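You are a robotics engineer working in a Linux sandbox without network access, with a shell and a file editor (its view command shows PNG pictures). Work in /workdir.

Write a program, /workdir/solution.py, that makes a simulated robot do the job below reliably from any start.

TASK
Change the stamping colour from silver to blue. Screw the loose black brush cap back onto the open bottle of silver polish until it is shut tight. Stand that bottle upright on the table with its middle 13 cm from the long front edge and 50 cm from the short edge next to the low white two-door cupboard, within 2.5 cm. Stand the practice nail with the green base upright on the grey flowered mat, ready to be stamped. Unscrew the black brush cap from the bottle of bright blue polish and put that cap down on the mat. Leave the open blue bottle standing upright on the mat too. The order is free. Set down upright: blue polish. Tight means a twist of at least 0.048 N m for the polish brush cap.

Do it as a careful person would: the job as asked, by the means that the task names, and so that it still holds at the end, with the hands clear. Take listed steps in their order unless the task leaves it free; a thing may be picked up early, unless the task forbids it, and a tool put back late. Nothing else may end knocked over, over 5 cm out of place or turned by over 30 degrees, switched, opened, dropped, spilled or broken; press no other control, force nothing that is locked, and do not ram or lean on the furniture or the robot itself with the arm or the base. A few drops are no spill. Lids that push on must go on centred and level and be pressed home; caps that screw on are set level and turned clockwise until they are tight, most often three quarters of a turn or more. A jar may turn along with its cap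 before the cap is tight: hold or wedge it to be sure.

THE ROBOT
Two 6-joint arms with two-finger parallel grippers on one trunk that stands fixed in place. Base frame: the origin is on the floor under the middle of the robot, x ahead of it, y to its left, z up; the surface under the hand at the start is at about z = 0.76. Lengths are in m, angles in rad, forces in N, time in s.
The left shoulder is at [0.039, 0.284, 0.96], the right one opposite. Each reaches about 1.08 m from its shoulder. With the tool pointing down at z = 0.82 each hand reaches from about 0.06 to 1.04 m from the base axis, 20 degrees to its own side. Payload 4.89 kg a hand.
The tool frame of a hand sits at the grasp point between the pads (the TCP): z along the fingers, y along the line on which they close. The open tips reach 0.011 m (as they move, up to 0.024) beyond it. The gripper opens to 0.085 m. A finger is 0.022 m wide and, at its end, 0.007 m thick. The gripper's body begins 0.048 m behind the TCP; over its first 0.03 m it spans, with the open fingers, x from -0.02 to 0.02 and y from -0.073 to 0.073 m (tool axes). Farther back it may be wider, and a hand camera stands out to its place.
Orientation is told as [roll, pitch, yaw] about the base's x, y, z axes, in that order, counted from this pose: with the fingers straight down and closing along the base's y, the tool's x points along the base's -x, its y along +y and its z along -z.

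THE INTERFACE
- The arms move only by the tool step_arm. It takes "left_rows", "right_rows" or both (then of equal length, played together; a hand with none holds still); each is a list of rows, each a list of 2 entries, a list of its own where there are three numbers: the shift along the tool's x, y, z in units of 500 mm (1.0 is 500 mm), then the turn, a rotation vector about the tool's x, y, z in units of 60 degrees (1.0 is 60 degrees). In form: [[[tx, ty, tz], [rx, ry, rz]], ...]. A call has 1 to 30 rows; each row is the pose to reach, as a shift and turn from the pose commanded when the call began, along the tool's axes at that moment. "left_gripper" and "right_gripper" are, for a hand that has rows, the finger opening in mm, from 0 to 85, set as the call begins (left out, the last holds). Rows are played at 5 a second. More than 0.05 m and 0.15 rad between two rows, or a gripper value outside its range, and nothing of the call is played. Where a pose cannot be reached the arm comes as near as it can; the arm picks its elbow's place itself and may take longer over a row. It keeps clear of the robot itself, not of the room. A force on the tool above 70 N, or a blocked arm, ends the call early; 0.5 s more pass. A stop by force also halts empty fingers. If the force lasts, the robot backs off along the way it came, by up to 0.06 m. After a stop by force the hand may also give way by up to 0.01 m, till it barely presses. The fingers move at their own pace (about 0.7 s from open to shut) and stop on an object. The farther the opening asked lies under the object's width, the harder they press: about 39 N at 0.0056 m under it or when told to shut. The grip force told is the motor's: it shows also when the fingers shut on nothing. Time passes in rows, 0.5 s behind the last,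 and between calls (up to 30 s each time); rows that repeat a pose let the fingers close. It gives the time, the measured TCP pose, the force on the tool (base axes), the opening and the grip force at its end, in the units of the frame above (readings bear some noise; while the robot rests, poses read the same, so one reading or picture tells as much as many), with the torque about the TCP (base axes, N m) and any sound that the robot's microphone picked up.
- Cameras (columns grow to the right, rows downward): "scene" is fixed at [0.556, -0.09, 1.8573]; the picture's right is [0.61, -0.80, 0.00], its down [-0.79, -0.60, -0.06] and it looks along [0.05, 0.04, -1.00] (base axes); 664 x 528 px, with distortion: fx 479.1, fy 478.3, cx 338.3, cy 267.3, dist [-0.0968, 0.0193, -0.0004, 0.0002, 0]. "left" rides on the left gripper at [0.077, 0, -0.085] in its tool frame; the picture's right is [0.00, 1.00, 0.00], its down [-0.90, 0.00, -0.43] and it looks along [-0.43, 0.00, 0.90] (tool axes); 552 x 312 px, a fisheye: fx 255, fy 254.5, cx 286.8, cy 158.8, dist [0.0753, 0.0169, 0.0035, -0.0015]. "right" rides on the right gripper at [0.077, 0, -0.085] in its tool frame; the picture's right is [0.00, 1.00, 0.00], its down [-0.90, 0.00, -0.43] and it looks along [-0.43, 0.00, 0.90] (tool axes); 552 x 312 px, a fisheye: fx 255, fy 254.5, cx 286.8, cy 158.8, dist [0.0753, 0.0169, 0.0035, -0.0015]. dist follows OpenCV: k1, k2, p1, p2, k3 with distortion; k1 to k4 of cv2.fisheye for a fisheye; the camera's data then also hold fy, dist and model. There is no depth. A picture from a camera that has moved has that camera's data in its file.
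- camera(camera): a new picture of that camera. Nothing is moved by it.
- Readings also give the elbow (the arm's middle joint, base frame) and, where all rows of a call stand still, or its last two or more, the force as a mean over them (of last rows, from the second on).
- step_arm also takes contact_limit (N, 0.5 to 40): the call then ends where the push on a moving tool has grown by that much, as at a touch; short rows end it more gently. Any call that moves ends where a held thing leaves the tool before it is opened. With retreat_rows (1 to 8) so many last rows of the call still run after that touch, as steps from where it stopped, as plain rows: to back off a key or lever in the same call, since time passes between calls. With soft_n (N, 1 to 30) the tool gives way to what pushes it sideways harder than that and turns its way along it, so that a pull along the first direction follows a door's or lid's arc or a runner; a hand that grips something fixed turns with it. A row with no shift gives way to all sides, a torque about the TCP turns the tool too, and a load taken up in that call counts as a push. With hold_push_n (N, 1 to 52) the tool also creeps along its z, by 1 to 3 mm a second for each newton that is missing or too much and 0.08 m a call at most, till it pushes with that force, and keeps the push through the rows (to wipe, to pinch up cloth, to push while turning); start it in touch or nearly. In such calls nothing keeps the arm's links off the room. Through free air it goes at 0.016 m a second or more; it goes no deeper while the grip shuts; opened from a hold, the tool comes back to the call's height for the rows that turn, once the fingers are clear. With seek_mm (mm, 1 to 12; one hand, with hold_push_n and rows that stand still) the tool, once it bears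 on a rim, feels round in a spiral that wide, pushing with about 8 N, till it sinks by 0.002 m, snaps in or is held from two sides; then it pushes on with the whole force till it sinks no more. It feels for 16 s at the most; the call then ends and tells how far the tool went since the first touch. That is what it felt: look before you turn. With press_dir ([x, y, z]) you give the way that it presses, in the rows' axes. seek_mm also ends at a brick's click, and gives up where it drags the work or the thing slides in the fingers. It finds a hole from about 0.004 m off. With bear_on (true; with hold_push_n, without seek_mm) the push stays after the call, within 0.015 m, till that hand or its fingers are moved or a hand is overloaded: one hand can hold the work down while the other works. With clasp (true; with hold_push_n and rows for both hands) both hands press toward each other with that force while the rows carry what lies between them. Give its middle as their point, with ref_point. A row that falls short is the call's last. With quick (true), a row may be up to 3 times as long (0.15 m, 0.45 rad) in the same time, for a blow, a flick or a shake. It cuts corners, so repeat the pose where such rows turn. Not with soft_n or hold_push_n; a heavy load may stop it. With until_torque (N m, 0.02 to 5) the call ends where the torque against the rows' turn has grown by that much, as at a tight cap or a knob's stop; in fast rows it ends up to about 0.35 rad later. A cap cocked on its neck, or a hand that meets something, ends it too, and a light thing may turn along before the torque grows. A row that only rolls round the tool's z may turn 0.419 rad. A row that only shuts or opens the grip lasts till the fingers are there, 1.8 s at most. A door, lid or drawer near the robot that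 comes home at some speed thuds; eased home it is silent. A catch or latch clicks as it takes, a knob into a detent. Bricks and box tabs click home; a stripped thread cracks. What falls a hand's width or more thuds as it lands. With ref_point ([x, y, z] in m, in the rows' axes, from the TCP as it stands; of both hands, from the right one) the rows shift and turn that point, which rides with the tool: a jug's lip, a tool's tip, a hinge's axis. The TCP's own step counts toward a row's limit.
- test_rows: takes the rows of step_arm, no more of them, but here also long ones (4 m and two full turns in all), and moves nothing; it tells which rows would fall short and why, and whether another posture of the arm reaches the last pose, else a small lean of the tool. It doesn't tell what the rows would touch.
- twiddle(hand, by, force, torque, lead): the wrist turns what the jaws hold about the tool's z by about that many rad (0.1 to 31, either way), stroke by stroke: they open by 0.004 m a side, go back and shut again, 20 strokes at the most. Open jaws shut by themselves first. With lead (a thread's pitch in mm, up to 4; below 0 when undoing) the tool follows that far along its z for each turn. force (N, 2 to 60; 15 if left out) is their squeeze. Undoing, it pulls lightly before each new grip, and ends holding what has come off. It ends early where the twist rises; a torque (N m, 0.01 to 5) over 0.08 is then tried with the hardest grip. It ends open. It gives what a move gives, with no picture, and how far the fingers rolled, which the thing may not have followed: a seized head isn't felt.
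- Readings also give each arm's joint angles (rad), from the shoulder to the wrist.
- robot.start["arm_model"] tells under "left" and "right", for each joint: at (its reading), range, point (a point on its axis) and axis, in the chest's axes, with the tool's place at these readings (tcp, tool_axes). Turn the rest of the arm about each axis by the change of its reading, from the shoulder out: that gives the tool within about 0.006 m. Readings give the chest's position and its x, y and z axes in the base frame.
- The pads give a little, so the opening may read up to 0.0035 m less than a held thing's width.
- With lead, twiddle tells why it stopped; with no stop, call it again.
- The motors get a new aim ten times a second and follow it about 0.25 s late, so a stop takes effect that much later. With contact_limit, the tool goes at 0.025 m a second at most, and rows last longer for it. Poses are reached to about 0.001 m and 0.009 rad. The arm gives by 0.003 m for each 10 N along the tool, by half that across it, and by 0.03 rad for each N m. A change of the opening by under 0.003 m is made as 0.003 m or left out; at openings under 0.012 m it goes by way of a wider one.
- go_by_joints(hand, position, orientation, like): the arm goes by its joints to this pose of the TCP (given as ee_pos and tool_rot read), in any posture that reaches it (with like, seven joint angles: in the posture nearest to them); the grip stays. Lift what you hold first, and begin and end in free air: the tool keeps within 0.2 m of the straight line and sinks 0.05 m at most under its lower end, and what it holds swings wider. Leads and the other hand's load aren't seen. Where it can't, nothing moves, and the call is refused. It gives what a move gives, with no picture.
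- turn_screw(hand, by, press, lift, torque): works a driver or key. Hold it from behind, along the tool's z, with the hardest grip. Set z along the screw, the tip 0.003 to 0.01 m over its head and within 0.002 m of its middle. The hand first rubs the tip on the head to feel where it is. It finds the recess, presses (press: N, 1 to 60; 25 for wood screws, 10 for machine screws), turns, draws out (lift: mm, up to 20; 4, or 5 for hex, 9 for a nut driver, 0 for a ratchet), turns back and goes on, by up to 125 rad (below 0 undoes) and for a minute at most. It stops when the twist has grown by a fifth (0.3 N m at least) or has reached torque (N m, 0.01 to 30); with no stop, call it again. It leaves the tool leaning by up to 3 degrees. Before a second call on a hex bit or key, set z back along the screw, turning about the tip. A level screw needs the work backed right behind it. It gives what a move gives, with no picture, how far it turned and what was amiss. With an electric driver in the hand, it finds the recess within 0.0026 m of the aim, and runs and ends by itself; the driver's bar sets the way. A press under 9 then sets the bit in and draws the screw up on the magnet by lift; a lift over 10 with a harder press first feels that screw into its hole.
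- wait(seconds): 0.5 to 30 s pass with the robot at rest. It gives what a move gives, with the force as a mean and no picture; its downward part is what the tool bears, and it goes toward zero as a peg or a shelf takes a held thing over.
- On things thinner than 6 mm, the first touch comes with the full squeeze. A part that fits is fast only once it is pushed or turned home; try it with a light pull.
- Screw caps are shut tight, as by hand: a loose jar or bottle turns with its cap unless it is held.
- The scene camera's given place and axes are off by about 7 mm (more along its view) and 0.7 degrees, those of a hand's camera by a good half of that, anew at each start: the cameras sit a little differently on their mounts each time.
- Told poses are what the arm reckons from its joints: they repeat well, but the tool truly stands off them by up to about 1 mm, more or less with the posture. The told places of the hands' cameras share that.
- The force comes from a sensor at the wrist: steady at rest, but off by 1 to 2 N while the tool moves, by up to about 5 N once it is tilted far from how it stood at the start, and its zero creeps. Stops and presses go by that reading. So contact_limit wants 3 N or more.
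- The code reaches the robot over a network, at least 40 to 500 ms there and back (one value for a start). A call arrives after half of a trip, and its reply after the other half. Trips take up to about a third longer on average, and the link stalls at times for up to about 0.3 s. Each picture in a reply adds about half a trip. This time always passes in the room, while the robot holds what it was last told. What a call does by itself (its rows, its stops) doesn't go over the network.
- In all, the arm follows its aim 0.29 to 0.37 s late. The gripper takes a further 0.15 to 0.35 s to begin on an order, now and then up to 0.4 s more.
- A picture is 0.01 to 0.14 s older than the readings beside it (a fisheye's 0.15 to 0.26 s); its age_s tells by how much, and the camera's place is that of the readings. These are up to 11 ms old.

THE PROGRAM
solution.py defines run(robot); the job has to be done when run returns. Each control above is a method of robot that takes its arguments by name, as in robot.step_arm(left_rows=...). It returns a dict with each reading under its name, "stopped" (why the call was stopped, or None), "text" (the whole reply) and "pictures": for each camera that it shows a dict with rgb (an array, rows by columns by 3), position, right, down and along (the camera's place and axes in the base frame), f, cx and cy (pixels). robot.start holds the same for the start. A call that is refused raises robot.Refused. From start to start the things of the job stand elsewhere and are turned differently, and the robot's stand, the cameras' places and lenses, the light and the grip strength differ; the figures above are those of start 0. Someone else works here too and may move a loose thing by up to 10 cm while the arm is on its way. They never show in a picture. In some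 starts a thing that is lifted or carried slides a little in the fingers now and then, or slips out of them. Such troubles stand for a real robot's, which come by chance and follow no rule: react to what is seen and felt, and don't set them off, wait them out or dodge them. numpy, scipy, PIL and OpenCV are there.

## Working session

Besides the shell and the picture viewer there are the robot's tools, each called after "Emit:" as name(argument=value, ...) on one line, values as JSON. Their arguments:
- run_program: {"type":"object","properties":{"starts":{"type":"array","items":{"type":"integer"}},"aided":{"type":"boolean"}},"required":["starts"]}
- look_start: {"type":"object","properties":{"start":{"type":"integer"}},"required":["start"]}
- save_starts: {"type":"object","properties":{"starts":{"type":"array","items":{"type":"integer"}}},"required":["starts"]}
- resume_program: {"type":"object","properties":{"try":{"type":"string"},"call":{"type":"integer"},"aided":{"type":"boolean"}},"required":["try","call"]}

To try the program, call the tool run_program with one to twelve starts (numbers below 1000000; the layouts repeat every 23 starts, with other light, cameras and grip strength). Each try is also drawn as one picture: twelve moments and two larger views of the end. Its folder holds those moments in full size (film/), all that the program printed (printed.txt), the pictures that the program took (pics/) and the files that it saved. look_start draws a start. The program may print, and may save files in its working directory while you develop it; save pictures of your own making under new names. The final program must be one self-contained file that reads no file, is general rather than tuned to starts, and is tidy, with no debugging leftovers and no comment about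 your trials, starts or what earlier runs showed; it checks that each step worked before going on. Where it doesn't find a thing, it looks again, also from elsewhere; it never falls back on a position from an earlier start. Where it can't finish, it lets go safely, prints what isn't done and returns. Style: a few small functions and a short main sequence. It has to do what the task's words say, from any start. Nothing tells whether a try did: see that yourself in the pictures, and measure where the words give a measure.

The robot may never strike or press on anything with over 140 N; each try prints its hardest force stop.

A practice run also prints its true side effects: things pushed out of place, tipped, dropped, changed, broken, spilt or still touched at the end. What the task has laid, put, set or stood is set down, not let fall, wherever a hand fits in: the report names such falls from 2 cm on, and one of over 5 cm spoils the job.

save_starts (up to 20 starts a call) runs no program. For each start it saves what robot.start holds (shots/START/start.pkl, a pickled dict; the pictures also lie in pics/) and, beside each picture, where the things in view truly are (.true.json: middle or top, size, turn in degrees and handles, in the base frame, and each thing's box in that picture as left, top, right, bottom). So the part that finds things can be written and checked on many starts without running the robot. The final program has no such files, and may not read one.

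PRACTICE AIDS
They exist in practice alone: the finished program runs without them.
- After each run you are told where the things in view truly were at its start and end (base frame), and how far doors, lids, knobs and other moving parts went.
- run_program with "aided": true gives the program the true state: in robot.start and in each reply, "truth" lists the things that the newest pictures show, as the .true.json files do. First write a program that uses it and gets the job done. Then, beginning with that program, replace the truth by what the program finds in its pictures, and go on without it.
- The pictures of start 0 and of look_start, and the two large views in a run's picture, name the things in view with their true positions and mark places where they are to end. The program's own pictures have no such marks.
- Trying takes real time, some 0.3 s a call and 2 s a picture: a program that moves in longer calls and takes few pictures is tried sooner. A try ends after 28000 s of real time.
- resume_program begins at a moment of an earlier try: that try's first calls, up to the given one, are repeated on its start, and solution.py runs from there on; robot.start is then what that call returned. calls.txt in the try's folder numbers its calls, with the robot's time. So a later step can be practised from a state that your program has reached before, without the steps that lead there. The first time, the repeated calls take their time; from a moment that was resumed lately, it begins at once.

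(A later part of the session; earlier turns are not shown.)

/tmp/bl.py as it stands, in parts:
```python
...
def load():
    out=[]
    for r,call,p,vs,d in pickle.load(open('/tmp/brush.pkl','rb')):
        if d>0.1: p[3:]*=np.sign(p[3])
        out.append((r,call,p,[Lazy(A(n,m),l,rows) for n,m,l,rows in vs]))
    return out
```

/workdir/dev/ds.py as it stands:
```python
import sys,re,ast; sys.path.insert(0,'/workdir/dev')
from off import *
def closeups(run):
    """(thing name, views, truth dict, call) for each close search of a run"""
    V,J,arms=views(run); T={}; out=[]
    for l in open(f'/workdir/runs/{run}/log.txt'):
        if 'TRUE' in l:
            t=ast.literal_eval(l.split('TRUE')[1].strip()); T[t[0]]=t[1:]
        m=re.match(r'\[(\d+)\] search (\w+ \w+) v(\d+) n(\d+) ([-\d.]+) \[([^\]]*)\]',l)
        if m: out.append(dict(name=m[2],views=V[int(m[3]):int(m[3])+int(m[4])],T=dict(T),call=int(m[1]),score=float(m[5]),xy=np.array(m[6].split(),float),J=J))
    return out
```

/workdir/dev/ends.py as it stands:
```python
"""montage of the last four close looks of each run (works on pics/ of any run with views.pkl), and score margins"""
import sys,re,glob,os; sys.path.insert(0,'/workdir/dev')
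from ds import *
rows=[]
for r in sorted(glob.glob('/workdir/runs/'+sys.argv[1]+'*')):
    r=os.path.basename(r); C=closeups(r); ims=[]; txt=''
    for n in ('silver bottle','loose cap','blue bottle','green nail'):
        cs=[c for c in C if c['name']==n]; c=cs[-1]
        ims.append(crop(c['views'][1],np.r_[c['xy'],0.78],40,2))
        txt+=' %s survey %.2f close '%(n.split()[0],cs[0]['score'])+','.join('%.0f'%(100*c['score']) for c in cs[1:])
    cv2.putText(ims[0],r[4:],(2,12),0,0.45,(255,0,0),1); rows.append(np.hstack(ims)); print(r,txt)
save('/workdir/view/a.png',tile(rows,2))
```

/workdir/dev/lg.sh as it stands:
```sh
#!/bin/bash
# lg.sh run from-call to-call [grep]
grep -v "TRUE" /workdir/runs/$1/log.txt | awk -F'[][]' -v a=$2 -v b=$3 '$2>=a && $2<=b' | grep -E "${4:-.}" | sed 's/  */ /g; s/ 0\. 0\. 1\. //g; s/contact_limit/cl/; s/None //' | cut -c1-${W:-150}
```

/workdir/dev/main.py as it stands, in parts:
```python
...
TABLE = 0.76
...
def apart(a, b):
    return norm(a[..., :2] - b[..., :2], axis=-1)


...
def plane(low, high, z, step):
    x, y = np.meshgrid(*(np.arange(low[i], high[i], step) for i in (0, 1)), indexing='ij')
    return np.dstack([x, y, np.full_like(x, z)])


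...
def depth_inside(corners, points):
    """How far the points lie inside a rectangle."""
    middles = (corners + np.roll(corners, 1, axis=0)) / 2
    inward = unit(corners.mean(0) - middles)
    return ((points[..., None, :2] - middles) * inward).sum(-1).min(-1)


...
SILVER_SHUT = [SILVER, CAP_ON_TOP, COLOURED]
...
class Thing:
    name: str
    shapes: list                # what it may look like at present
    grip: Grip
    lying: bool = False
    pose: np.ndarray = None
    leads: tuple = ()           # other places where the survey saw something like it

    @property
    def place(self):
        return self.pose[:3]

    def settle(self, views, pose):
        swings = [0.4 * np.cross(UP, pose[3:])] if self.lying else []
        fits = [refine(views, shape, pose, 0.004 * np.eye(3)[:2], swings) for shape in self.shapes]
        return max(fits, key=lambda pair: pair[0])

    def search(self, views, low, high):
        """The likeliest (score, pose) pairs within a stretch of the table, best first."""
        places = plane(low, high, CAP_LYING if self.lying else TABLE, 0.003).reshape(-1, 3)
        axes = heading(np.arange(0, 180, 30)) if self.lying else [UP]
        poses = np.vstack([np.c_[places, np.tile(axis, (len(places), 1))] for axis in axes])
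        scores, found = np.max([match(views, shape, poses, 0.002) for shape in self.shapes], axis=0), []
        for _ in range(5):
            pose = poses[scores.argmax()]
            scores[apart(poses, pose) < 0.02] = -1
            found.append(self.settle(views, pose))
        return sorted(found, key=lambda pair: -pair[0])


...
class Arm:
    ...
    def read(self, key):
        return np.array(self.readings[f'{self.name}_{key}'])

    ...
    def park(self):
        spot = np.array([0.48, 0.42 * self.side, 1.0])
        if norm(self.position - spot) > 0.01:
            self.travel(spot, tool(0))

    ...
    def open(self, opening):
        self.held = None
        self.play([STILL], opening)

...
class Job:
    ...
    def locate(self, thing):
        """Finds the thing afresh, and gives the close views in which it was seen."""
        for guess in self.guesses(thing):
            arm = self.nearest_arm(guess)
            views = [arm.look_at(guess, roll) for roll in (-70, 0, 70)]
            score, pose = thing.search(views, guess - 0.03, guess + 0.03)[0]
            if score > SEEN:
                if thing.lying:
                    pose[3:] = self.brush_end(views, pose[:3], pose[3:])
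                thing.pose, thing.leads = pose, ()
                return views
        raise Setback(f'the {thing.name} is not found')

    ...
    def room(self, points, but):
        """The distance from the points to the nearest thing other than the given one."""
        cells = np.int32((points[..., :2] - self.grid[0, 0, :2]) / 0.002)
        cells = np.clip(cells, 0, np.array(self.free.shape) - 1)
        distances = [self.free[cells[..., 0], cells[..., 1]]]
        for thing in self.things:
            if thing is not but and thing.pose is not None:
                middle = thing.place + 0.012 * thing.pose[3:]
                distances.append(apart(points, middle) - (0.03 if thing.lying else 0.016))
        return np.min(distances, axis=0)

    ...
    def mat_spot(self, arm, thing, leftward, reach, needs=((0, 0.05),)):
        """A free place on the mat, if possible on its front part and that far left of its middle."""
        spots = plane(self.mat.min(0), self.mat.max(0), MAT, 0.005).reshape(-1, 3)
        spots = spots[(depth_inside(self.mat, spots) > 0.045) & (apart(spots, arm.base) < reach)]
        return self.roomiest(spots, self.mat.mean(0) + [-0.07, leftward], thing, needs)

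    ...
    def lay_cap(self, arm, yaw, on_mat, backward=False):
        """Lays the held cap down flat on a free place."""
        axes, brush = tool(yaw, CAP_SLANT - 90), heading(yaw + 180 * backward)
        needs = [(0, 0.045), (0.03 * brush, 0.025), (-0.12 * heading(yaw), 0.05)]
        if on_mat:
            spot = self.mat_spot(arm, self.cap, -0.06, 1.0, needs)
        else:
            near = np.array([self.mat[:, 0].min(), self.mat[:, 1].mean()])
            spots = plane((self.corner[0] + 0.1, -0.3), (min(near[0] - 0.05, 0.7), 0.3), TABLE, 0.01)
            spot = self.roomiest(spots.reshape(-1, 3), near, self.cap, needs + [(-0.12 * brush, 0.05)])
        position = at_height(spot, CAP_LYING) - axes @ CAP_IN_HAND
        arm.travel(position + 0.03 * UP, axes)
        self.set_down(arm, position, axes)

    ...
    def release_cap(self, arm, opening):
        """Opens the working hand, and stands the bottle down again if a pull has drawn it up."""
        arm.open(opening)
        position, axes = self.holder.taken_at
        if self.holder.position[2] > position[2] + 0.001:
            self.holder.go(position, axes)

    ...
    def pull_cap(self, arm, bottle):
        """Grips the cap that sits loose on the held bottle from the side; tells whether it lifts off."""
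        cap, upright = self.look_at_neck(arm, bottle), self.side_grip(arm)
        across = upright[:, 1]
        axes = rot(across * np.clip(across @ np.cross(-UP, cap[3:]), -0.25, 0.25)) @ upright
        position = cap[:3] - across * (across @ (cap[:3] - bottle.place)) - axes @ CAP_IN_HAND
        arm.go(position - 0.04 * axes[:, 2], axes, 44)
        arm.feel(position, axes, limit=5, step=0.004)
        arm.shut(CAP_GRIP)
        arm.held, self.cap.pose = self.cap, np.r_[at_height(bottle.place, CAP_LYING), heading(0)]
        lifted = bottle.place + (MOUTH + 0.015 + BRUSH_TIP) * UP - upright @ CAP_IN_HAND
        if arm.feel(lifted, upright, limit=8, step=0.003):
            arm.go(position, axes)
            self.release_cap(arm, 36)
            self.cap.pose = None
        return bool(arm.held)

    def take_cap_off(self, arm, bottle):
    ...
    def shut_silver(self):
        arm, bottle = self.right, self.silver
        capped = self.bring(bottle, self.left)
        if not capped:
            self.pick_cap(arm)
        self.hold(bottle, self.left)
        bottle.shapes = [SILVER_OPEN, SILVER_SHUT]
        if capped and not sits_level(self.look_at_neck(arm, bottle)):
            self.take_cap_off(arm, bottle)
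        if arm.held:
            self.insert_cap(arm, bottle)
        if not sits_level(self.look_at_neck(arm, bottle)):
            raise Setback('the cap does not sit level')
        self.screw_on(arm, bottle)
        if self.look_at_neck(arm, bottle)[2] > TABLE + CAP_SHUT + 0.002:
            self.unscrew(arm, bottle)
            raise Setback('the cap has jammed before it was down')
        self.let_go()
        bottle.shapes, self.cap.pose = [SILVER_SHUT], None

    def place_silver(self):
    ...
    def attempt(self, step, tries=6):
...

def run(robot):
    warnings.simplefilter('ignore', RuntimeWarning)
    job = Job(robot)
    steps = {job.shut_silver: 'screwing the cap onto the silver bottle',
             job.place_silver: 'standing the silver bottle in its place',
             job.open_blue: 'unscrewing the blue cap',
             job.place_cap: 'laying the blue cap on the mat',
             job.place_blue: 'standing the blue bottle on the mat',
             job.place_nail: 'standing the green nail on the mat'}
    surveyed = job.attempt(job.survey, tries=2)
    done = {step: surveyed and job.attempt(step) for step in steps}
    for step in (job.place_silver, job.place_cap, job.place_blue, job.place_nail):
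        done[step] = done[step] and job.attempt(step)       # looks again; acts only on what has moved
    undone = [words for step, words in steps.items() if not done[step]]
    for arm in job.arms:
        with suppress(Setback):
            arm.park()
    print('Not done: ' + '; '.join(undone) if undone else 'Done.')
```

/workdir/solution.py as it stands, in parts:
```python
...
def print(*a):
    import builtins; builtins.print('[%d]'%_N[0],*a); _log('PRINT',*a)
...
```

Emit:
run_program(starts=[113,114,115,116,117,118])

```text
start 113: the program ran to its end; ended at 728 s after 356 calls; force stops 0; side effects: none; picture: runs/025_start113/film.png
truly, at the start (base frame, m): silver stamping polish middle [0.496, 0.077, 0.783], turned -146.0 degrees; table front strip top [0.605, -0.1, 0.76], turned -90.0 degrees; practice nail on the green stand middle [0.924, 0.177, 0.777], turned 103.0 degrees; flowered work mat middle [0.898, -0.1, 0.761], turned -90.0 degrees; blue stamping polish middle [0.65, -0.25, 0.783], turned -90.0 degrees; polish brush cap middle [0.65, -0.25, 0.798], turned -90.0 degrees; polish brush cap middle [0.815, -0.415, 0.798], turned -101.0 degrees; white stamping polish middle [0.815, -0.415, 0.783], turned -101.0 degrees; polish brush cap middle [0.82, -0.48, 0.798], turned -59.0 degrees; polish brush cap middle [0.875, -0.36, 0.798], turned -87.0 degrees; polish brush cap middle [0.885, -0.42, 0.798], turned -73.0 degrees; gel polish bottle middle [0.82, -0.48, 0.783], turned -59.0 degrees; black stamping polish middle [0.875, -0.36, 0.783], turned -87.0 degrees; sticky roll middle [0.69, 0.349, 0.783], turned to -0.0 degrees (shut 0.0, open 360.0); top coat bottle middle [0.885, -0.42, 0.783], turned -73.0 degrees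; practice nail on the pink stand middle [0.8, 0.155, 0.777], turned -86.0 degrees
truly, at the end (base frame, m): silver stamping polish middle [0.611, 0.152, 0.783], turned 161.0 degrees; table front strip top [0.605, -0.1, 0.76], turned -90.0 degrees; practice nail on the green stand middle [0.804, -0.058, 0.778], turned 83.0 degrees; flowered work mat middle [0.898, -0.101, 0.761], turned -90.0 degrees; blue stamping polish middle [0.826, -0.239, 0.785], turned -68.0 degrees; lint roller middle [0.69, 0.4, 0.783], turned -90.0 degrees; sticky roll middle [0.69, 0.349, 0.783], turned to -0.0 degrees (shut 0.0, open 360.0); polish brush cap middle [0.611, 0.152, 0.798], turned -13.0 degrees; polish brush cap middle [0.815, -0.415, 0.798], turned -101.0 degrees; polish brush cap middle [0.82, -0.48, 0.798], turned -59.0 degrees; white stamping polish middle [0.815, -0.415, 0.783], turned -101.0 degrees; gel polish bottle middle [0.82, -0.48, 0.783], turned -59.0 degrees; clean-up brush middle [0.814, 0.323, 0.764], turned 3.0 degrees; polish brush cap middle [0.875, -0.36, 0.798], turned -87.0 degrees; dotting tool middle [0.812, 0.28, 0.764], turned -4.0 degrees; polish brush cap middle [0.885, -0.42, 0.798], turned -73.0 degrees
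truly, parts that move: sticky roll turns from 0 (shut) to 360 (open) degrees: -0 at the start, -0 to -0 on the way, -0 at the end; jelly stamper head slides from 0 (shut) to 4 (open) mm: -0 at the start, -0 to -0 on the way, -0 at the end; dispenser lid turns from 0 (shut) to 125 (open) degrees: 0 at the start, 0 to 0 on the way, 0 at the end; dryer fan turns from 0 (shut) to 360 (open) degrees: 0 at the start, 0 to 0 on the way, 0 at the end
[356] Done.

start 114: the program ran to its end; ended at 774 s after 363 calls; force stops 0; side effects: none; picture: runs/025_start114/film.png
truly, at the start (base frame, m): silver stamping polish middle [0.599, 0.064, 0.783], turned -154.0 degrees; table front strip top [0.555, -0.05, 0.76], turned -90.0 degrees; practice nail on the green stand middle [0.868, 0.192, 0.777], turned -41.0 degrees; flowered work mat middle [0.848, -0.05, 0.761], turned -90.0 degrees; blue stamping polish middle [0.6, -0.2, 0.783], turned -90.0 degrees; polish brush cap middle [0.6, -0.2, 0.798], turned -90.0 degrees; polish brush cap middle [0.765, -0.365, 0.798], turned -101.0 degrees; polish brush cap middle [0.825, -0.31, 0.798], turned -87.0 degrees; white stamping polish middle [0.765, -0.365, 0.783], turned -101.0 degrees; sticky roll middle [0.64, 0.399, 0.783], turned to -0.0 degrees (shut 0.0, open 360.0); black stamping polish middle [0.825, -0.31, 0.783], turned -87.0 degrees; polish brush cap middle [0.841, -0.065, 0.77], turned 32.0 degrees; polish brush cap middle [0.77, -0.43, 0.798], turned -59.0 degrees; polish brush cap middle [0.835, -0.37, 0.798], turned -73.0 degrees; scraper card middle [0.849, -0.139, 0.762], turned -93.0 degrees; practice nail on the yellow stand middle [0.755, 0.265, 0.777], turned -68.0 degrees
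truly, at the end (base frame, m): silver stamping polish middle [0.557, 0.201, 0.783], turned -133.0 degrees; table front strip top [0.555, -0.05, 0.76], turned -90.0 degrees; practice nail on the green stand middle [0.755, -0.015, 0.778], turned -12.0 degrees; flowered work mat middle [0.848, -0.05, 0.761], turned -90.0 degrees; blue stamping polish middle [0.773, -0.195, 0.785], turned -72.0 degrees; sticky roll middle [0.64, 0.399, 0.783], turned to -0.0 degrees (shut 0.0, open 360.0); lint roller middle [0.64, 0.45, 0.783], turned -90.0 degrees; polish brush cap middle [0.557, 0.201, 0.798], turned -16.0 degrees; polish brush cap middle [0.765, -0.365, 0.798], turned -101.0 degrees; polish brush cap middle [0.77, -0.43, 0.798], turned -59.0 degrees; white stamping polish middle [0.765, -0.365, 0.783], turned -101.0 degrees; gel polish bottle middle [0.77, -0.43, 0.783], turned -59.0 degrees; clean-up brush middle [0.764, 0.373, 0.764], turned 3.0 degrees; dotting tool middle [0.762, 0.33, 0.764], turned -4.0 degrees; practice nail on the yellow stand middle [0.755, 0.265, 0.777], turned -68.0 degrees; polish brush cap middle [0.835, -0.37, 0.798], turned -73.0 degrees
truly, parts that move: sticky roll turns from 0 (shut) to 360 (open) degrees: -0 at the start, -0 to -0 on the way, -0 at the end; jelly stamper head slides from 0 (shut) to 4 (open) mm: -0 at the start, -0 to -0 on the way, -0 at the end; dispenser lid turns from 0 (shut) to 125 (open) degrees: 0 at the start, 0 to 0 on the way, 0 at the end; dryer fan turns from 0 (shut) to 360 (open) degrees: 0 at the start, 0 to 0 on the way, 0 at the end
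[363] Done.

start 115: the program ran to its end; ended at 715 s after 356 calls; force stops 0; side effects: none; picture: runs/025_start115/film.png
truly, at the start (base frame, m): silver stamping polish middle [0.531, -0.203, 0.783], turned -151.0 degrees; table front strip top [0.605, -0.05, 0.76], turned -90.0 degrees; practice nail on the green stand middle [0.915, 0.208, 0.777], turned -90.0 degrees; flowered work mat middle [0.898, -0.05, 0.761], turned -90.0 degrees; blue stamping polish middle [0.65, -0.2, 0.783], turned -90.0 degrees; polish brush cap middle [0.815, -0.365, 0.798], turned -101.0 degrees; polish brush cap middle [0.82, -0.43, 0.798], turned -59.0 degrees; polish brush cap middle [0.65, -0.2, 0.798], turned -90.0 degrees; polish brush cap middle [0.875, -0.31, 0.798], turned -87.0 degrees; white stamping polish middle [0.815, -0.365, 0.783], turned -101.0 degrees; polish brush cap middle [0.885, -0.37, 0.798], turned -73.0 degrees; gel polish bottle middle [0.82, -0.43, 0.783], turned -59.0 degrees; black stamping polish middle [0.875, -0.31, 0.783], turned -87.0 degrees; top coat bottle middle [0.885, -0.37, 0.783], turned -73.0 degrees; dispenser lid middle [0.988, -0.325, 0.858], turned to 0.0 degrees (shut 0.0, open 125.0); practice nail on the pink stand middle [0.8, 0.205, 0.777], turned -86.0 degrees
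truly, at the end (base frame, m): silver stamping polish middle [0.61, 0.203, 0.783], turned -180.0 degrees; table front strip top [0.605, -0.05, 0.76], turned -90.0 degrees; practice nail on the green stand middle [0.806, -0.005, 0.778], turned -123.0 degrees; flowered work mat middle [0.898, -0.05, 0.761], turned -90.0 degrees; blue stamping polish middle [0.831, -0.196, 0.785], turned -71.0 degrees; sticky roll middle [0.69, 0.399, 0.783], turned to -0.0 degrees (shut 0.0, open 360.0); lint roller middle [0.69, 0.45, 0.783], turned -90.0 degrees; polish brush cap middle [0.61, 0.203, 0.798], turned -7.0 degrees; polish brush cap middle [0.815, -0.365, 0.798], turned -101.0 degrees; polish brush cap middle [0.82, -0.43, 0.798], turned -59.0 degrees; white stamping polish middle [0.815, -0.365, 0.783], turned -101.0 degrees; gel polish bottle middle [0.82, -0.43, 0.783], turned -59.0 degrees; clean-up brush middle [0.814, 0.373, 0.764], turned 3.0 degrees; practice nail on the yellow stand middle [0.805, 0.265, 0.777], turned -68.0 degrees; dotting tool middle [0.812, 0.33, 0.764], turned -4.0 degrees; polish brush cap middle [0.885, -0.37, 0.798], turned -73.0 degrees
truly, parts that move: dispenser lid turns from 0 (shut) to 125 (open) degrees: 0 at the start, 0 to 0 on the way, 0 at the end; sticky roll turns from 0 (shut) to 360 (open) degrees: -0 at the start, -0 to -0 on the way, -0 at the end; jelly stamper head slides from 0 (shut) to 4 (open) mm: -0 at the start, -0 to -0 on the way, -0 at the end; dryer fan turns from 0 (shut) to 360 (open) degrees: 0 at the start, 0 to 0 on the way, 0 at the end
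[356] Done.

start 116: the program ran to its end; ended at 719 s after 359 calls; force stops 0; side effects: none; picture: runs/025_start116/film.png
truly, at the start (base frame, m): silver stamping polish middle [0.725, -0.004, 0.783], turned -108.0 degrees; table front strip top [0.655, -0.1, 0.76], turned -90.0 degrees; practice nail on the green stand middle [0.977, 0.16, 0.777], turned 42.0 degrees; flowered work mat middle [0.948, -0.1, 0.761], turned -90.0 degrees; blue stamping polish middle [0.7, -0.25, 0.783], turned -90.0 degrees; polish brush cap middle [0.7, -0.25, 0.798], turned -90.0 degrees; sticky roll middle [0.74, 0.349, 0.783], turned to -0.0 degrees (shut 0.0, open 360.0); lint roller middle [0.74, 0.401, 0.783], turned -90.0 degrees
truly, at the end (base frame, m): silver stamping polish middle [0.659, 0.152, 0.783], turned -146.0 degrees; table front strip top [0.655, -0.1, 0.76], turned -90.0 degrees; practice nail on the green stand middle [0.852, -0.043, 0.778], turned 74.0 degrees; flowered work mat middle [0.948, -0.1, 0.761], turned -90.0 degrees; blue stamping polish middle [0.88, -0.248, 0.785], turned -76.0 degrees; lint roller middle [0.74, 0.401, 0.783], turned -90.0 degrees; sticky roll middle [0.74, 0.349, 0.783], turned to -0.0 degrees (shut 0.0, open 360.0); polish brush cap middle [0.659, 0.152, 0.798], turned -15.0 degrees; polish brush cap middle [0.865, -0.415, 0.798], turned -101.0 degrees; polish brush cap middle [0.87, -0.48, 0.798], turned -59.0 degrees; white stamping polish middle [0.865, -0.415, 0.783], turned -101.0 degrees
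truly, parts that move: sticky roll turns from 0 (shut) to 360 (open) degrees: -0 at the start, -0 to -0 on the way, -0 at the end; jelly stamper head slides from 0 (shut) to 4 (open) mm: -0 at the start, -0 to -0 on the way, -0 at the end; dispenser lid turns from 0 (shut) to 125 (open) degrees: 0 at the start, 0 to 0 on the way, 0 at the end; dryer fan turns from 0 (shut) to 360 (open) degrees: 0 at the start, 0 to 0 on the way, 0 at the end
[359] Done.

start 117: the program ran to its end; ended at 705 s after 352 calls; force stops 0; side effects: none; picture: runs/025_start117/film.png
truly, at the start (base frame, m): silver stamping polish middle [0.671, 0.042, 0.783], turned -18.0 degrees; table front strip top [0.655, -0.1, 0.76], turned -90.0 degrees; practice nail on the green stand middle [0.965, 0.158, 0.777], turned -90.0 degrees; flowered work mat middle [0.948, -0.1, 0.761], turned -90.0 degrees; blue stamping polish middle [0.7, -0.25, 0.783], turned -90.0 degrees; polish brush cap middle [0.7, -0.25, 0.798], turned -90.0 degrees; polish brush cap middle [0.865, -0.415, 0.798], turned -101.0 degrees; sticky roll middle [0.74, 0.349, 0.783], turned to -0.0 degrees (shut 0.0, open 360.0); polish brush cap middle [0.87, -0.48, 0.798], turned -59.0 degrees; white stamping polish middle [0.865, -0.415, 0.783], turned -101.0 degrees; polish brush cap middle [0.925, -0.36, 0.798], turned -87.0 degrees; practice nail on the yellow stand middle [0.855, 0.215, 0.777], turned -68.0 degrees; practice nail on the pink stand middle [0.85, 0.155, 0.777], turned -86.0 degrees; lint roller middle [0.74, 0.4, 0.783], turned -90.0 degrees; polish brush cap middle [0.935, -0.42, 0.798], turned -73.0 degrees; gel polish bottle middle [0.87, -0.48, 0.783], turned -59.0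 degrees
truly, at the end (base frame, m): silver stamping polish middle [0.659, 0.153, 0.783], turned 7.0 degrees; table front strip top [0.655, -0.1, 0.76], turned -90.0 degrees; practice nail on the green stand middle [0.855, -0.05, 0.778], turned -110.0 degrees; flowered work mat middle [0.948, -0.1, 0.761], turned -90.0 degrees; blue stamping polish middle [0.875, -0.239, 0.785], turned -65.0 degrees; lint roller middle [0.74, 0.4, 0.783], turned -90.0 degrees; sticky roll middle [0.74, 0.349, 0.783], turned to -0.0 degrees (shut 0.0, open 360.0); polish brush cap middle [0.659, 0.153, 0.798], turned -9.0 degrees; polish brush cap middle [0.865, -0.415, 0.798], turned -101.0 degrees; polish brush cap middle [0.87, -0.48, 0.798], turned -59.0 degrees; white stamping polish middle [0.865, -0.415, 0.783], turned -101.0 degrees
truly, parts that move: sticky roll turns from 0 (shut) to 360 (open) degrees: -0 at the start, -0 to -0 on the way, -0 at the end; jelly stamper head slides from 0 (shut) to 4 (open) mm: -0 at the start, -0 to -0 on the way, -0 at the end; dispenser lid turns from 0 (shut) to 125 (open) degrees: 0 at the start, 0 to 0 on the way, 0 at the end; dryer fan turns from 0 (shut) to 360 (open) degrees: 0 at the start, 0 to 0 on the way, 0 at the end
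[352] Done.

start 118: the program ran to its end; ended at 698 s after 360 calls; force stops 0; side effects: none; picture: runs/025_start118/film.png
truly, at the start (base frame, m): silver stamping polish middle [0.572, 0.232, 0.783], turned -7.0 degrees; table front strip top [0.605, 0.0, 0.76], turned -90.0 degrees; practice nail on the green stand middle [0.913, 0.247, 0.777], turned 20.0 degrees; flowered work mat middle [0.898, 0.0, 0.761], turned -90.0 degrees; blue stamping polish middle [0.65, -0.15, 0.783], turned -90.0 degrees; polish brush cap middle [0.65, -0.15, 0.798], turned -90.0 degrees; sticky roll middle [0.69, 0.449, 0.783], turned to -0.0 degrees (shut 0.0, open 360.0); practice nail on the yellow stand middle [0.805, 0.315, 0.777], turned -68.0 degrees; practice nail on the pink stand middle [0.8, 0.255, 0.777], turned -86.0 degrees; lint roller middle [0.69, 0.5, 0.783], turned -90.0 degrees; dotting tool middle [0.812, 0.38, 0.764], turned -4.0 degrees; clean-up brush middle [0.815, 0.423, 0.764], turned 3.0 degrees; practice nail on the white stand middle [0.79, 0.17, 0.778], turned -95.0 degrees; practice nail on the purple stand middle [0.872, 0.318, 0.777], turned -98.0 degrees; practice nail on the black stand middle [0.85, 0.175, 0.778], turned -104.0 degrees; practice nail on the grey stand middle [0.783, 0.115, 0.778], turned -78.0 degrees
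truly, at the end (base frame, m): silver stamping polish middle [0.607, 0.252, 0.783], turned 12.0 degrees; table front strip top [0.605, 0.0, 0.76], turned -90.0 degrees; practice nail on the green stand middle [0.807, 0.058, 0.778], turned 83.0 degrees; flowered work mat middle [0.901, -0.005, 0.761], turned -90.0 degrees; blue stamping polish middle [0.827, -0.142, 0.785], turned -70.0 degrees; polish brush cap middle [0.607, 0.252, 0.798], turned -1.0 degrees; sticky roll middle [0.69, 0.449, 0.783], turned to -0.0 degrees (shut 0.0, open 360.0); lint roller middle [0.69, 0.5, 0.783], turned -90.0 degrees; polish brush cap middle [0.82, -0.38, 0.798], turned -59.0 degrees; polish brush cap middle [0.815, -0.315, 0.798], turned -101.0 degrees; gel polish bottle middle [0.82, -0.38, 0.783], turned -59.0 degrees; practice nail on the yellow stand middle [0.805, 0.315, 0.777], turned -68.0 degrees; white stamping polish middle [0.815, -0.315, 0.783], turned -101.0 degrees; clean-up brush middle [0.815, 0.423, 0.764], turned 3.0 degrees; dotting tool middle [0.812, 0.38, 0.764], turned -4.0 degrees; practice nail on the pink stand middle [0.8, 0.255, 0.777], turned -86.0 degrees
truly, parts that move: sticky roll turns from 0 (shut) to 360 (open) degrees: -0 at the start, -0 to -0 on the way, -0 at the end; jelly stamper head slides from 0 (shut) to 4 (open) mm: -0 at the start, -0 to -0 on the way, -0 at the end; dispenser lid turns from 0 (shut) to 125 (open) degrees: 0 at the start, 0 to 0 on the way, 0 at the end; dryer fan turns from 0 (shut) to 360 (open) degrees: 0 at the start, 0 to 0 on the way, 0 at the end
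[360] Done.
```

```bash
cd /workdir; python dev/ends.py 025; for r in runs/025_*; do echo -n "$r: "; grep -E "play right (20|50) " $r/log.txt | grep "yaw -70" | sed 's/  */ /g' | awk '{printf "%s %s %s | ", $1,$4,$0 ~ /./ ? $8 : ""}'; echo -n "  strokes: "; awk '/>> open_blue/{f=1} f&&/play left 10.5/{n++} END{print n}' $r/log.txt; done; W=150 dev/lg.sh 025_start118 60 92;  W=150 dev/lg.sh 025_start118 258 335 'play|>>'
```

```text
025_start113  silver survey 0.41 close 48,46,56,50,50 loose survey 0.44 close 59,70,71 blue survey 0.57 close 62,55,56,66,66 green survey 0.58 close 59,55,55
025_start114  silver survey 0.54 close 63,52,62,53,57 loose survey 0.51 close 60,70,70 blue survey 0.60 close 62,57,55,67,67 green survey 0.61 close 55,55,54
025_start115  silver survey 0.47 close 58,50,60,60,61 loose survey 0.52 close 58,69,69 blue survey 0.57 close 61,59,57,67,66 green survey 0.61 close 57,58,57
025_start116  silver survey 0.47 close 58,41,62,60,53 loose survey 0.43 close 59,71,70 blue survey 0.54 close 61,56,52,67,68 green survey 0.55 close 60,58,57
025_start117  silver survey 0.49 close 57,49,52,48,46 loose survey 0.49 close 58,71,71 blue survey 0.52 close 60,56,59,67,68 green survey 0.61 close 63,49,56
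025_start118  silver survey 0.52 close 59,47,60,58,53 loose survey 0.45 close 58,67,68 blue survey 0.57 close 59,59,55,62,60 green survey 0.58 close 57,57,57
runs/025_start113: [200] 20 0.7831] | [260] 50 0.7834] |   strokes: 8
runs/025_start114: [200] 20 0.7838] | [267] 50 0.7837] |   strokes: 9
runs/025_start115: [200] 20 0.7834] | [260] 50 0.7834] |   strokes: 8
runs/025_start116: [202] 20 0.7835] | [263] 50 0.7837] |   strokes: 8
runs/025_start117: [200] 20 0.7838] | [255] 50 0.7844] |   strokes: 7
runs/025_start118: [204] 20 0.7828] | [265] 50 0.7833] |   strokes: 8
[64] search silver bottle v21 n3 0.473 [ 0.5682 -0.0192] 2nd 0.054 [ 0.59 -0.03]
[64] refine (v21 v22 v23) CAP_OUTLINE -> (0.097 [ 0.5596 -0.0201 0.8224 0.3129 -0.1301 -0.9408])
[64] cap_on_neck -> None
[64] >> pick_cap right
[71] search loose cap v24 n3 0.585 [ 0.8777 -0.0209] az 25 2nd 0.032 [ 0.89 -0.01]
[71] brush_score -> 0.015
[71] brush_score -> 0.010
[71] >> lift_cap right 24.784
[73] >> take right loose cap
[75] play right (cl) [ 0.8662 -0.0263 0.8569] yaw 25 F [0.5 0.6 0.1] Tz 0.000 w 30.0/0 
[76] refine (v27) CAP_OUTLINE+p -> (0.626 [ 0.8787 -0.0196 0.7695 0.8899 0.4562 0. ])
[77] play right (cl) [ 0.8659 -0.0262 0.7877] yaw 25 F [0.3 0.6 2. ] Tz -0.010 w 30.0/0 
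[78] play right 10.500 {} [ 0.8658 -0.0256 0.7885] yaw 25 F [-1. 1.3 2.1] Tz 0.000 w 15.6/25 
[80] >> hold silver bottle left
[84] play left (cl) [0.5928 0.0476 0.7933] yaw 70 F [ 1.6 -3.5 0.5] Tz -0.360 w 60.8/0 
[85] refine (v28) GLASS+OPENING -> (0.584 [ 0.5703 -0.0196 0.76])
[86] play left (cl) [ 0.5718 -0.0088 0.7836] yaw 70 F [ 1.3 -3.4 0.3] Tz -0.330 w 60.8/0 
[87] play left 20 {} [ 0.5719 -0.0088 0.7837] yaw 70 F [ 1.4 -3.5 0.5] Tz -0.350 w 27.6/30 
[87] >> insert_cap right silver bottle
[89] refine (v29) RIM+BRUSH -> (0.700 [ 0.5676 -0.0191 0.8626 0.0317 -0.022 -0.9993])
[90] refine (v30) OPENING -> (-0.060 [ 0.5683 -0.0188 0.7566])
[90] refine (v29) OPENING -> (0.884 [ 0.5682 -0.0192 0.7608])
[92] refine (v31) RIM+BRUSH -> (0.734 [ 0.5686 -0.0198 0.865 -0.0139 0.0069 -0.9999])
[258] play left (cl) [0.6205 0.0483 0.8629] yaw 28 F [-1. -3.8 1.4] Tz -0.360 w 23.6/0 
[261] play left 44 {} [0.614 0.0443 0.8493] yaw 28 F [-0.6 -3.3 1.4] Tz -0.320 w 44.4/0 
[262] play left (cl) [0.5844 0.0289 0.8284] yaw 28 F [-0.6 -3.6 0.8] Tz -0.360 w 44.4/0 
[263] play left 10.500 {} [0.5844 0.029 0.8284] yaw 28 F [-0.3 -3.6 1. ] Tz -0.370 w 16.4/31 
[264] play left (cl) [0.5824 0.0275 0.8772] yaw 27 F [-0.5 -3.6 0.5] Tz -0.370 w 16.4/31 
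[265] play right 50 {} [0.5718 0.009 0.7833] yaw -70 F [0.9 0.4 0. ] Tz 0.120 w 50.0/0 
[268] >> lay_cap left -20
[270] play left (cl) [ 0.8059 -0.0542 0.8178] yaw -20 F [ 1.4 -0.4 -0.8] Tz -0.020 w 16.4/31 
[271] play left (cl) [ 0.8052 -0.0535 0.8061] yaw -20 F [ 2.3 0.1 -0.6] Tz -0.060 w 16.4/30 
[272] play left (cl) [ 0.8053 -0.0536 0.7904] yaw -20 F [ 2.2 -0.5 0.4] Tz -0.020 w 16.4/31 TOUCH
[273] play left 30 {} [ 0.8053 -0.0536 0.7904] yaw -20 F [ 1.8 -0.5 -0.1] Tz -0.020 w 30.0/0 
[274] >> place_cap 
[282] >> place_blue 
[290] >> take right blue bottle
[292] play right (cl) [0.5688 0.0193 0.8631] yaw 41 F [-0.1 -0.1 -0.5] Tz 0.010 w 53.2/0 
[294] play right (cl) [0.567 0.0198 0.7912] yaw 41 F [-0.2 -0.3 -0.2] Tz 0.020 w 53.2/0 
[295] play right 20 {} [0.567 0.0198 0.7911] yaw 41 F [-0.1 -0.3 -0.4] Tz 0.010 w 26.4/30 
[298] play right (cl) [ 0.8267 -0.1426 0.8132] yaw 65 F [-0.1 0. 0. ] Tz 0.000 w 26.4/30 
[299] play right (cl) [ 0.8274 -0.1426 0.796 ] yaw 65 F [0.3 0.3 0.2] Tz 0.010 w 26.4/30 TOUCH
[300] play right 52 {} [ 0.8274 -0.1427 0.796 ] yaw 65 F [ 0.4 0.3 -0.1] Tz 0.010 w 52.4/0 
[308] >> place_nail 
[315] >> take left green nail
[317] play left (cl) [0.9121 0.2463 0.8673] yaw -42 F [-0.1 0.3 0.3] Tz 0.010 w 40.0/0 
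[319] play left (cl) [0.9119 0.2466 0.7977] yaw -42 F [-0.2 0.2 0. ] Tz 0.000 w 40.0/0 
[320] play left 7 {} [0.9119 0.2466 0.7976] yaw -42 F [-0.1 0. 0. ] Tz 0.000 w 12.0/19 
[323] play left (cl) [0.8059 0.0563 0.8185] yaw -11 F [-0.1 0.1 -0.2] Tz 0.000 w 12.0/20 
[324] play left (cl) [0.807 0.0571 0.7986] yaw -11 F [0.2 0.2 0.9] Tz 0.010 w 12.0/20 TOUCH
[325] play left 40 {} [0.8063 0.0576 0.7986] yaw -11 F [0.1 0.2 0.2] Tz 0.000 w 39.6/0 
[333] >> place_silver 
```

View /workdir/view/a.png

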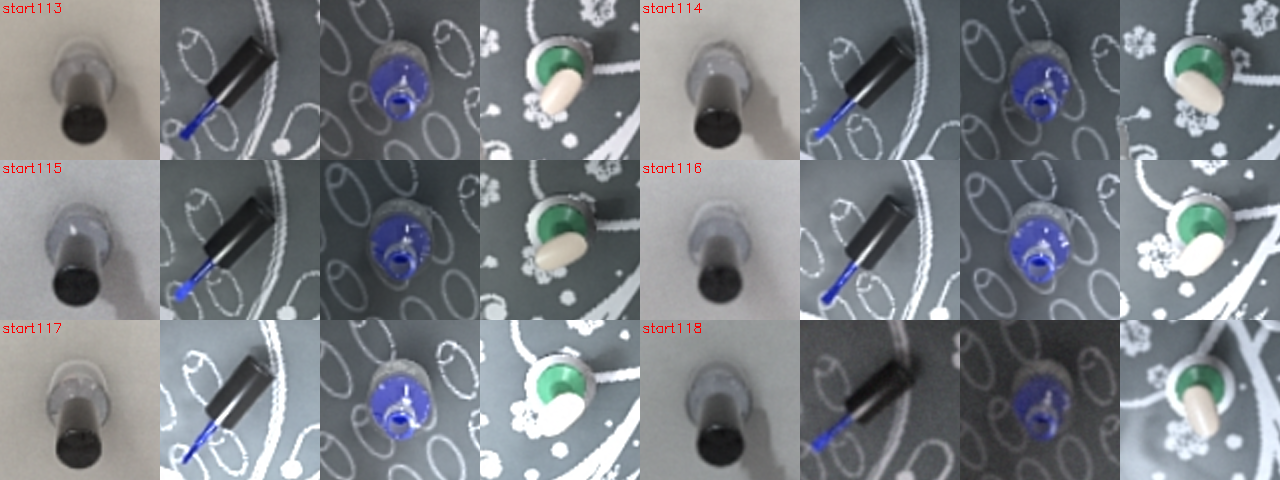

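```bash
cd /workdir; cp dev/main.py dev/main_025.py; python - <<'E'
s=open('dev/main.py').read()
def rep(a,b):
    global s
    assert s.count(a)==1,(a,s.count(a))
    s=s.replace(a,b)
rep("""    lying: bool = False
    pose: np.ndarray = None
""","""    lying: bool = False
    loose: bool = True          # false for the cap while it is on a bottle
    pose: np.ndarray = None
""")
rep("""                thing.pose, thing.leads = pose, ()
""","""                thing.pose, thing.loose, thing.leads = pose, True, ()
""")
rep("""            if thing is not but and thing.pose is not None:
""","""            if thing is not but and thing.loose:
""")
rep("""            self.release_cap(arm, 36)
            self.cap.pose = None
        return bool(arm.held)
""","""            self.release_cap(arm, 36)
        self.cap.loose = arm.held is self.cap
        return self.cap.loose
""")
rep("""        bottle.shapes, self.cap.pose = [SILVER_SHUT], None
""","""        bottle.shapes, self.cap.loose = [SILVER_SHUT], False
""")
rep("""        spots = spots[(depth_inside(self.mat, spots) > 0.045) & (apart(spots, arm.base) < reach)]
""","""        spots = spots[depth_inside(self.mat, spots) > 0.045]
        spans = apart(spots, arm.base)
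        spots = spots[spans < max(reach, spans.min() + 0.01)]
""")
rep("""            spots = plane((self.corner[0] + 0.1, -0.3), (min(near[0] - 0.05, 0.7), 0.3), TABLE, 0.01)
""","""            nearest = self.corner[0] + 0.1
            spots = plane((nearest, -0.3), (max(nearest + 0.02, min(near[0] - 0.05, 0.7)), 0.3), TABLE, 0.01)
""")
i=s.index("def run(robot):")
s=s[:i]+'''def run(robot):
    warnings.simplefilter('ignore', RuntimeWarning)
    job = Job(robot)
    plan = [(job.shut_silver, job.survey, 'screwing the cap onto the silver bottle'),
            (job.place_silver, job.shut_silver, 'standing the silver bottle in its place'),
            (job.open_blue, job.survey, 'unscrewing the blue cap'),
            (job.place_cap, job.open_blue, 'laying the blue cap on the mat'),
            (job.place_blue, job.open_blue, 'standing the blue bottle on the mat'),
            (job.place_nail, job.survey, 'standing the green nail on the mat')]
    done = {job.survey: job.attempt(job.survey, tries=2)}
    for step, needed, _ in plan:
        done[step] = done[needed] and job.attempt(step)
    for step in (job.place_silver, job.place_cap, job.place_blue, job.place_nail):
        done[step] = done[step] and job.attempt(step)       # looks again; acts only on what has moved
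    for arm in job.arms:
        with suppress(Setback):
            arm.park()
    undone = [words for step, _, words in plan if not done[step]]
    print('Not done: ' + '; '.join(undone) if undone else 'Done.')
'''
open('dev/main.py','w').write(s)
E
grep -n "pose is\|pose = None\|\.loose" dev/main.py; awk 'length>120' dev/main.py; python -m pyflakes dev/main.py 2>&1 | head; cp dev/main.py solution.py
python - <<'E'
import pickle,sys
sys.path.insert(0,'/workdir')
import solution
class R:
    class Refused(Exception): pass
    start=pickle.load(open('/workdir/shots/0/start.pkl','rb'))
    def step_arm(s,**k): raise s.Refused('no')
solution.run(R())
E
python - <<'E'
import re
s=open('/workdir/solution.py').read()
names=set(re.findall(r'^([A-Z_]+(?:, [A-Z_]+)*) =',s,re.M))
for n in {m for x in names for m in x.split(', ')}|set(re.findall(r'def (\w+)',s)):
    if len(re.findall(r'\b'+n+r'\b',s))<2: print('unused',n)
E
```

```text
266:# A pose is a point and a direction: six numbers. A shape is a list of the parts of a round
636:                thing.pose, thing.loose, thing.leads = pose, True, ()
658:            if thing is not but and thing.loose:
898:        self.cap.loose = arm.held is self.cap
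899:        return self.cap.loose
965:        bottle.shapes, self.cap.loose = [SILVER_SHUT], False
python3.13: No module named pyflakes
survey: a move was refused: no
survey: a move was refused: no
Not done: screwing the cap onto the silver bottle; standing the silver bottle in its place; unscrewing the blue cap; laying the blue cap on the mat; standing the blue bottle on the mat; standing the green nail on the mat
unused run
```

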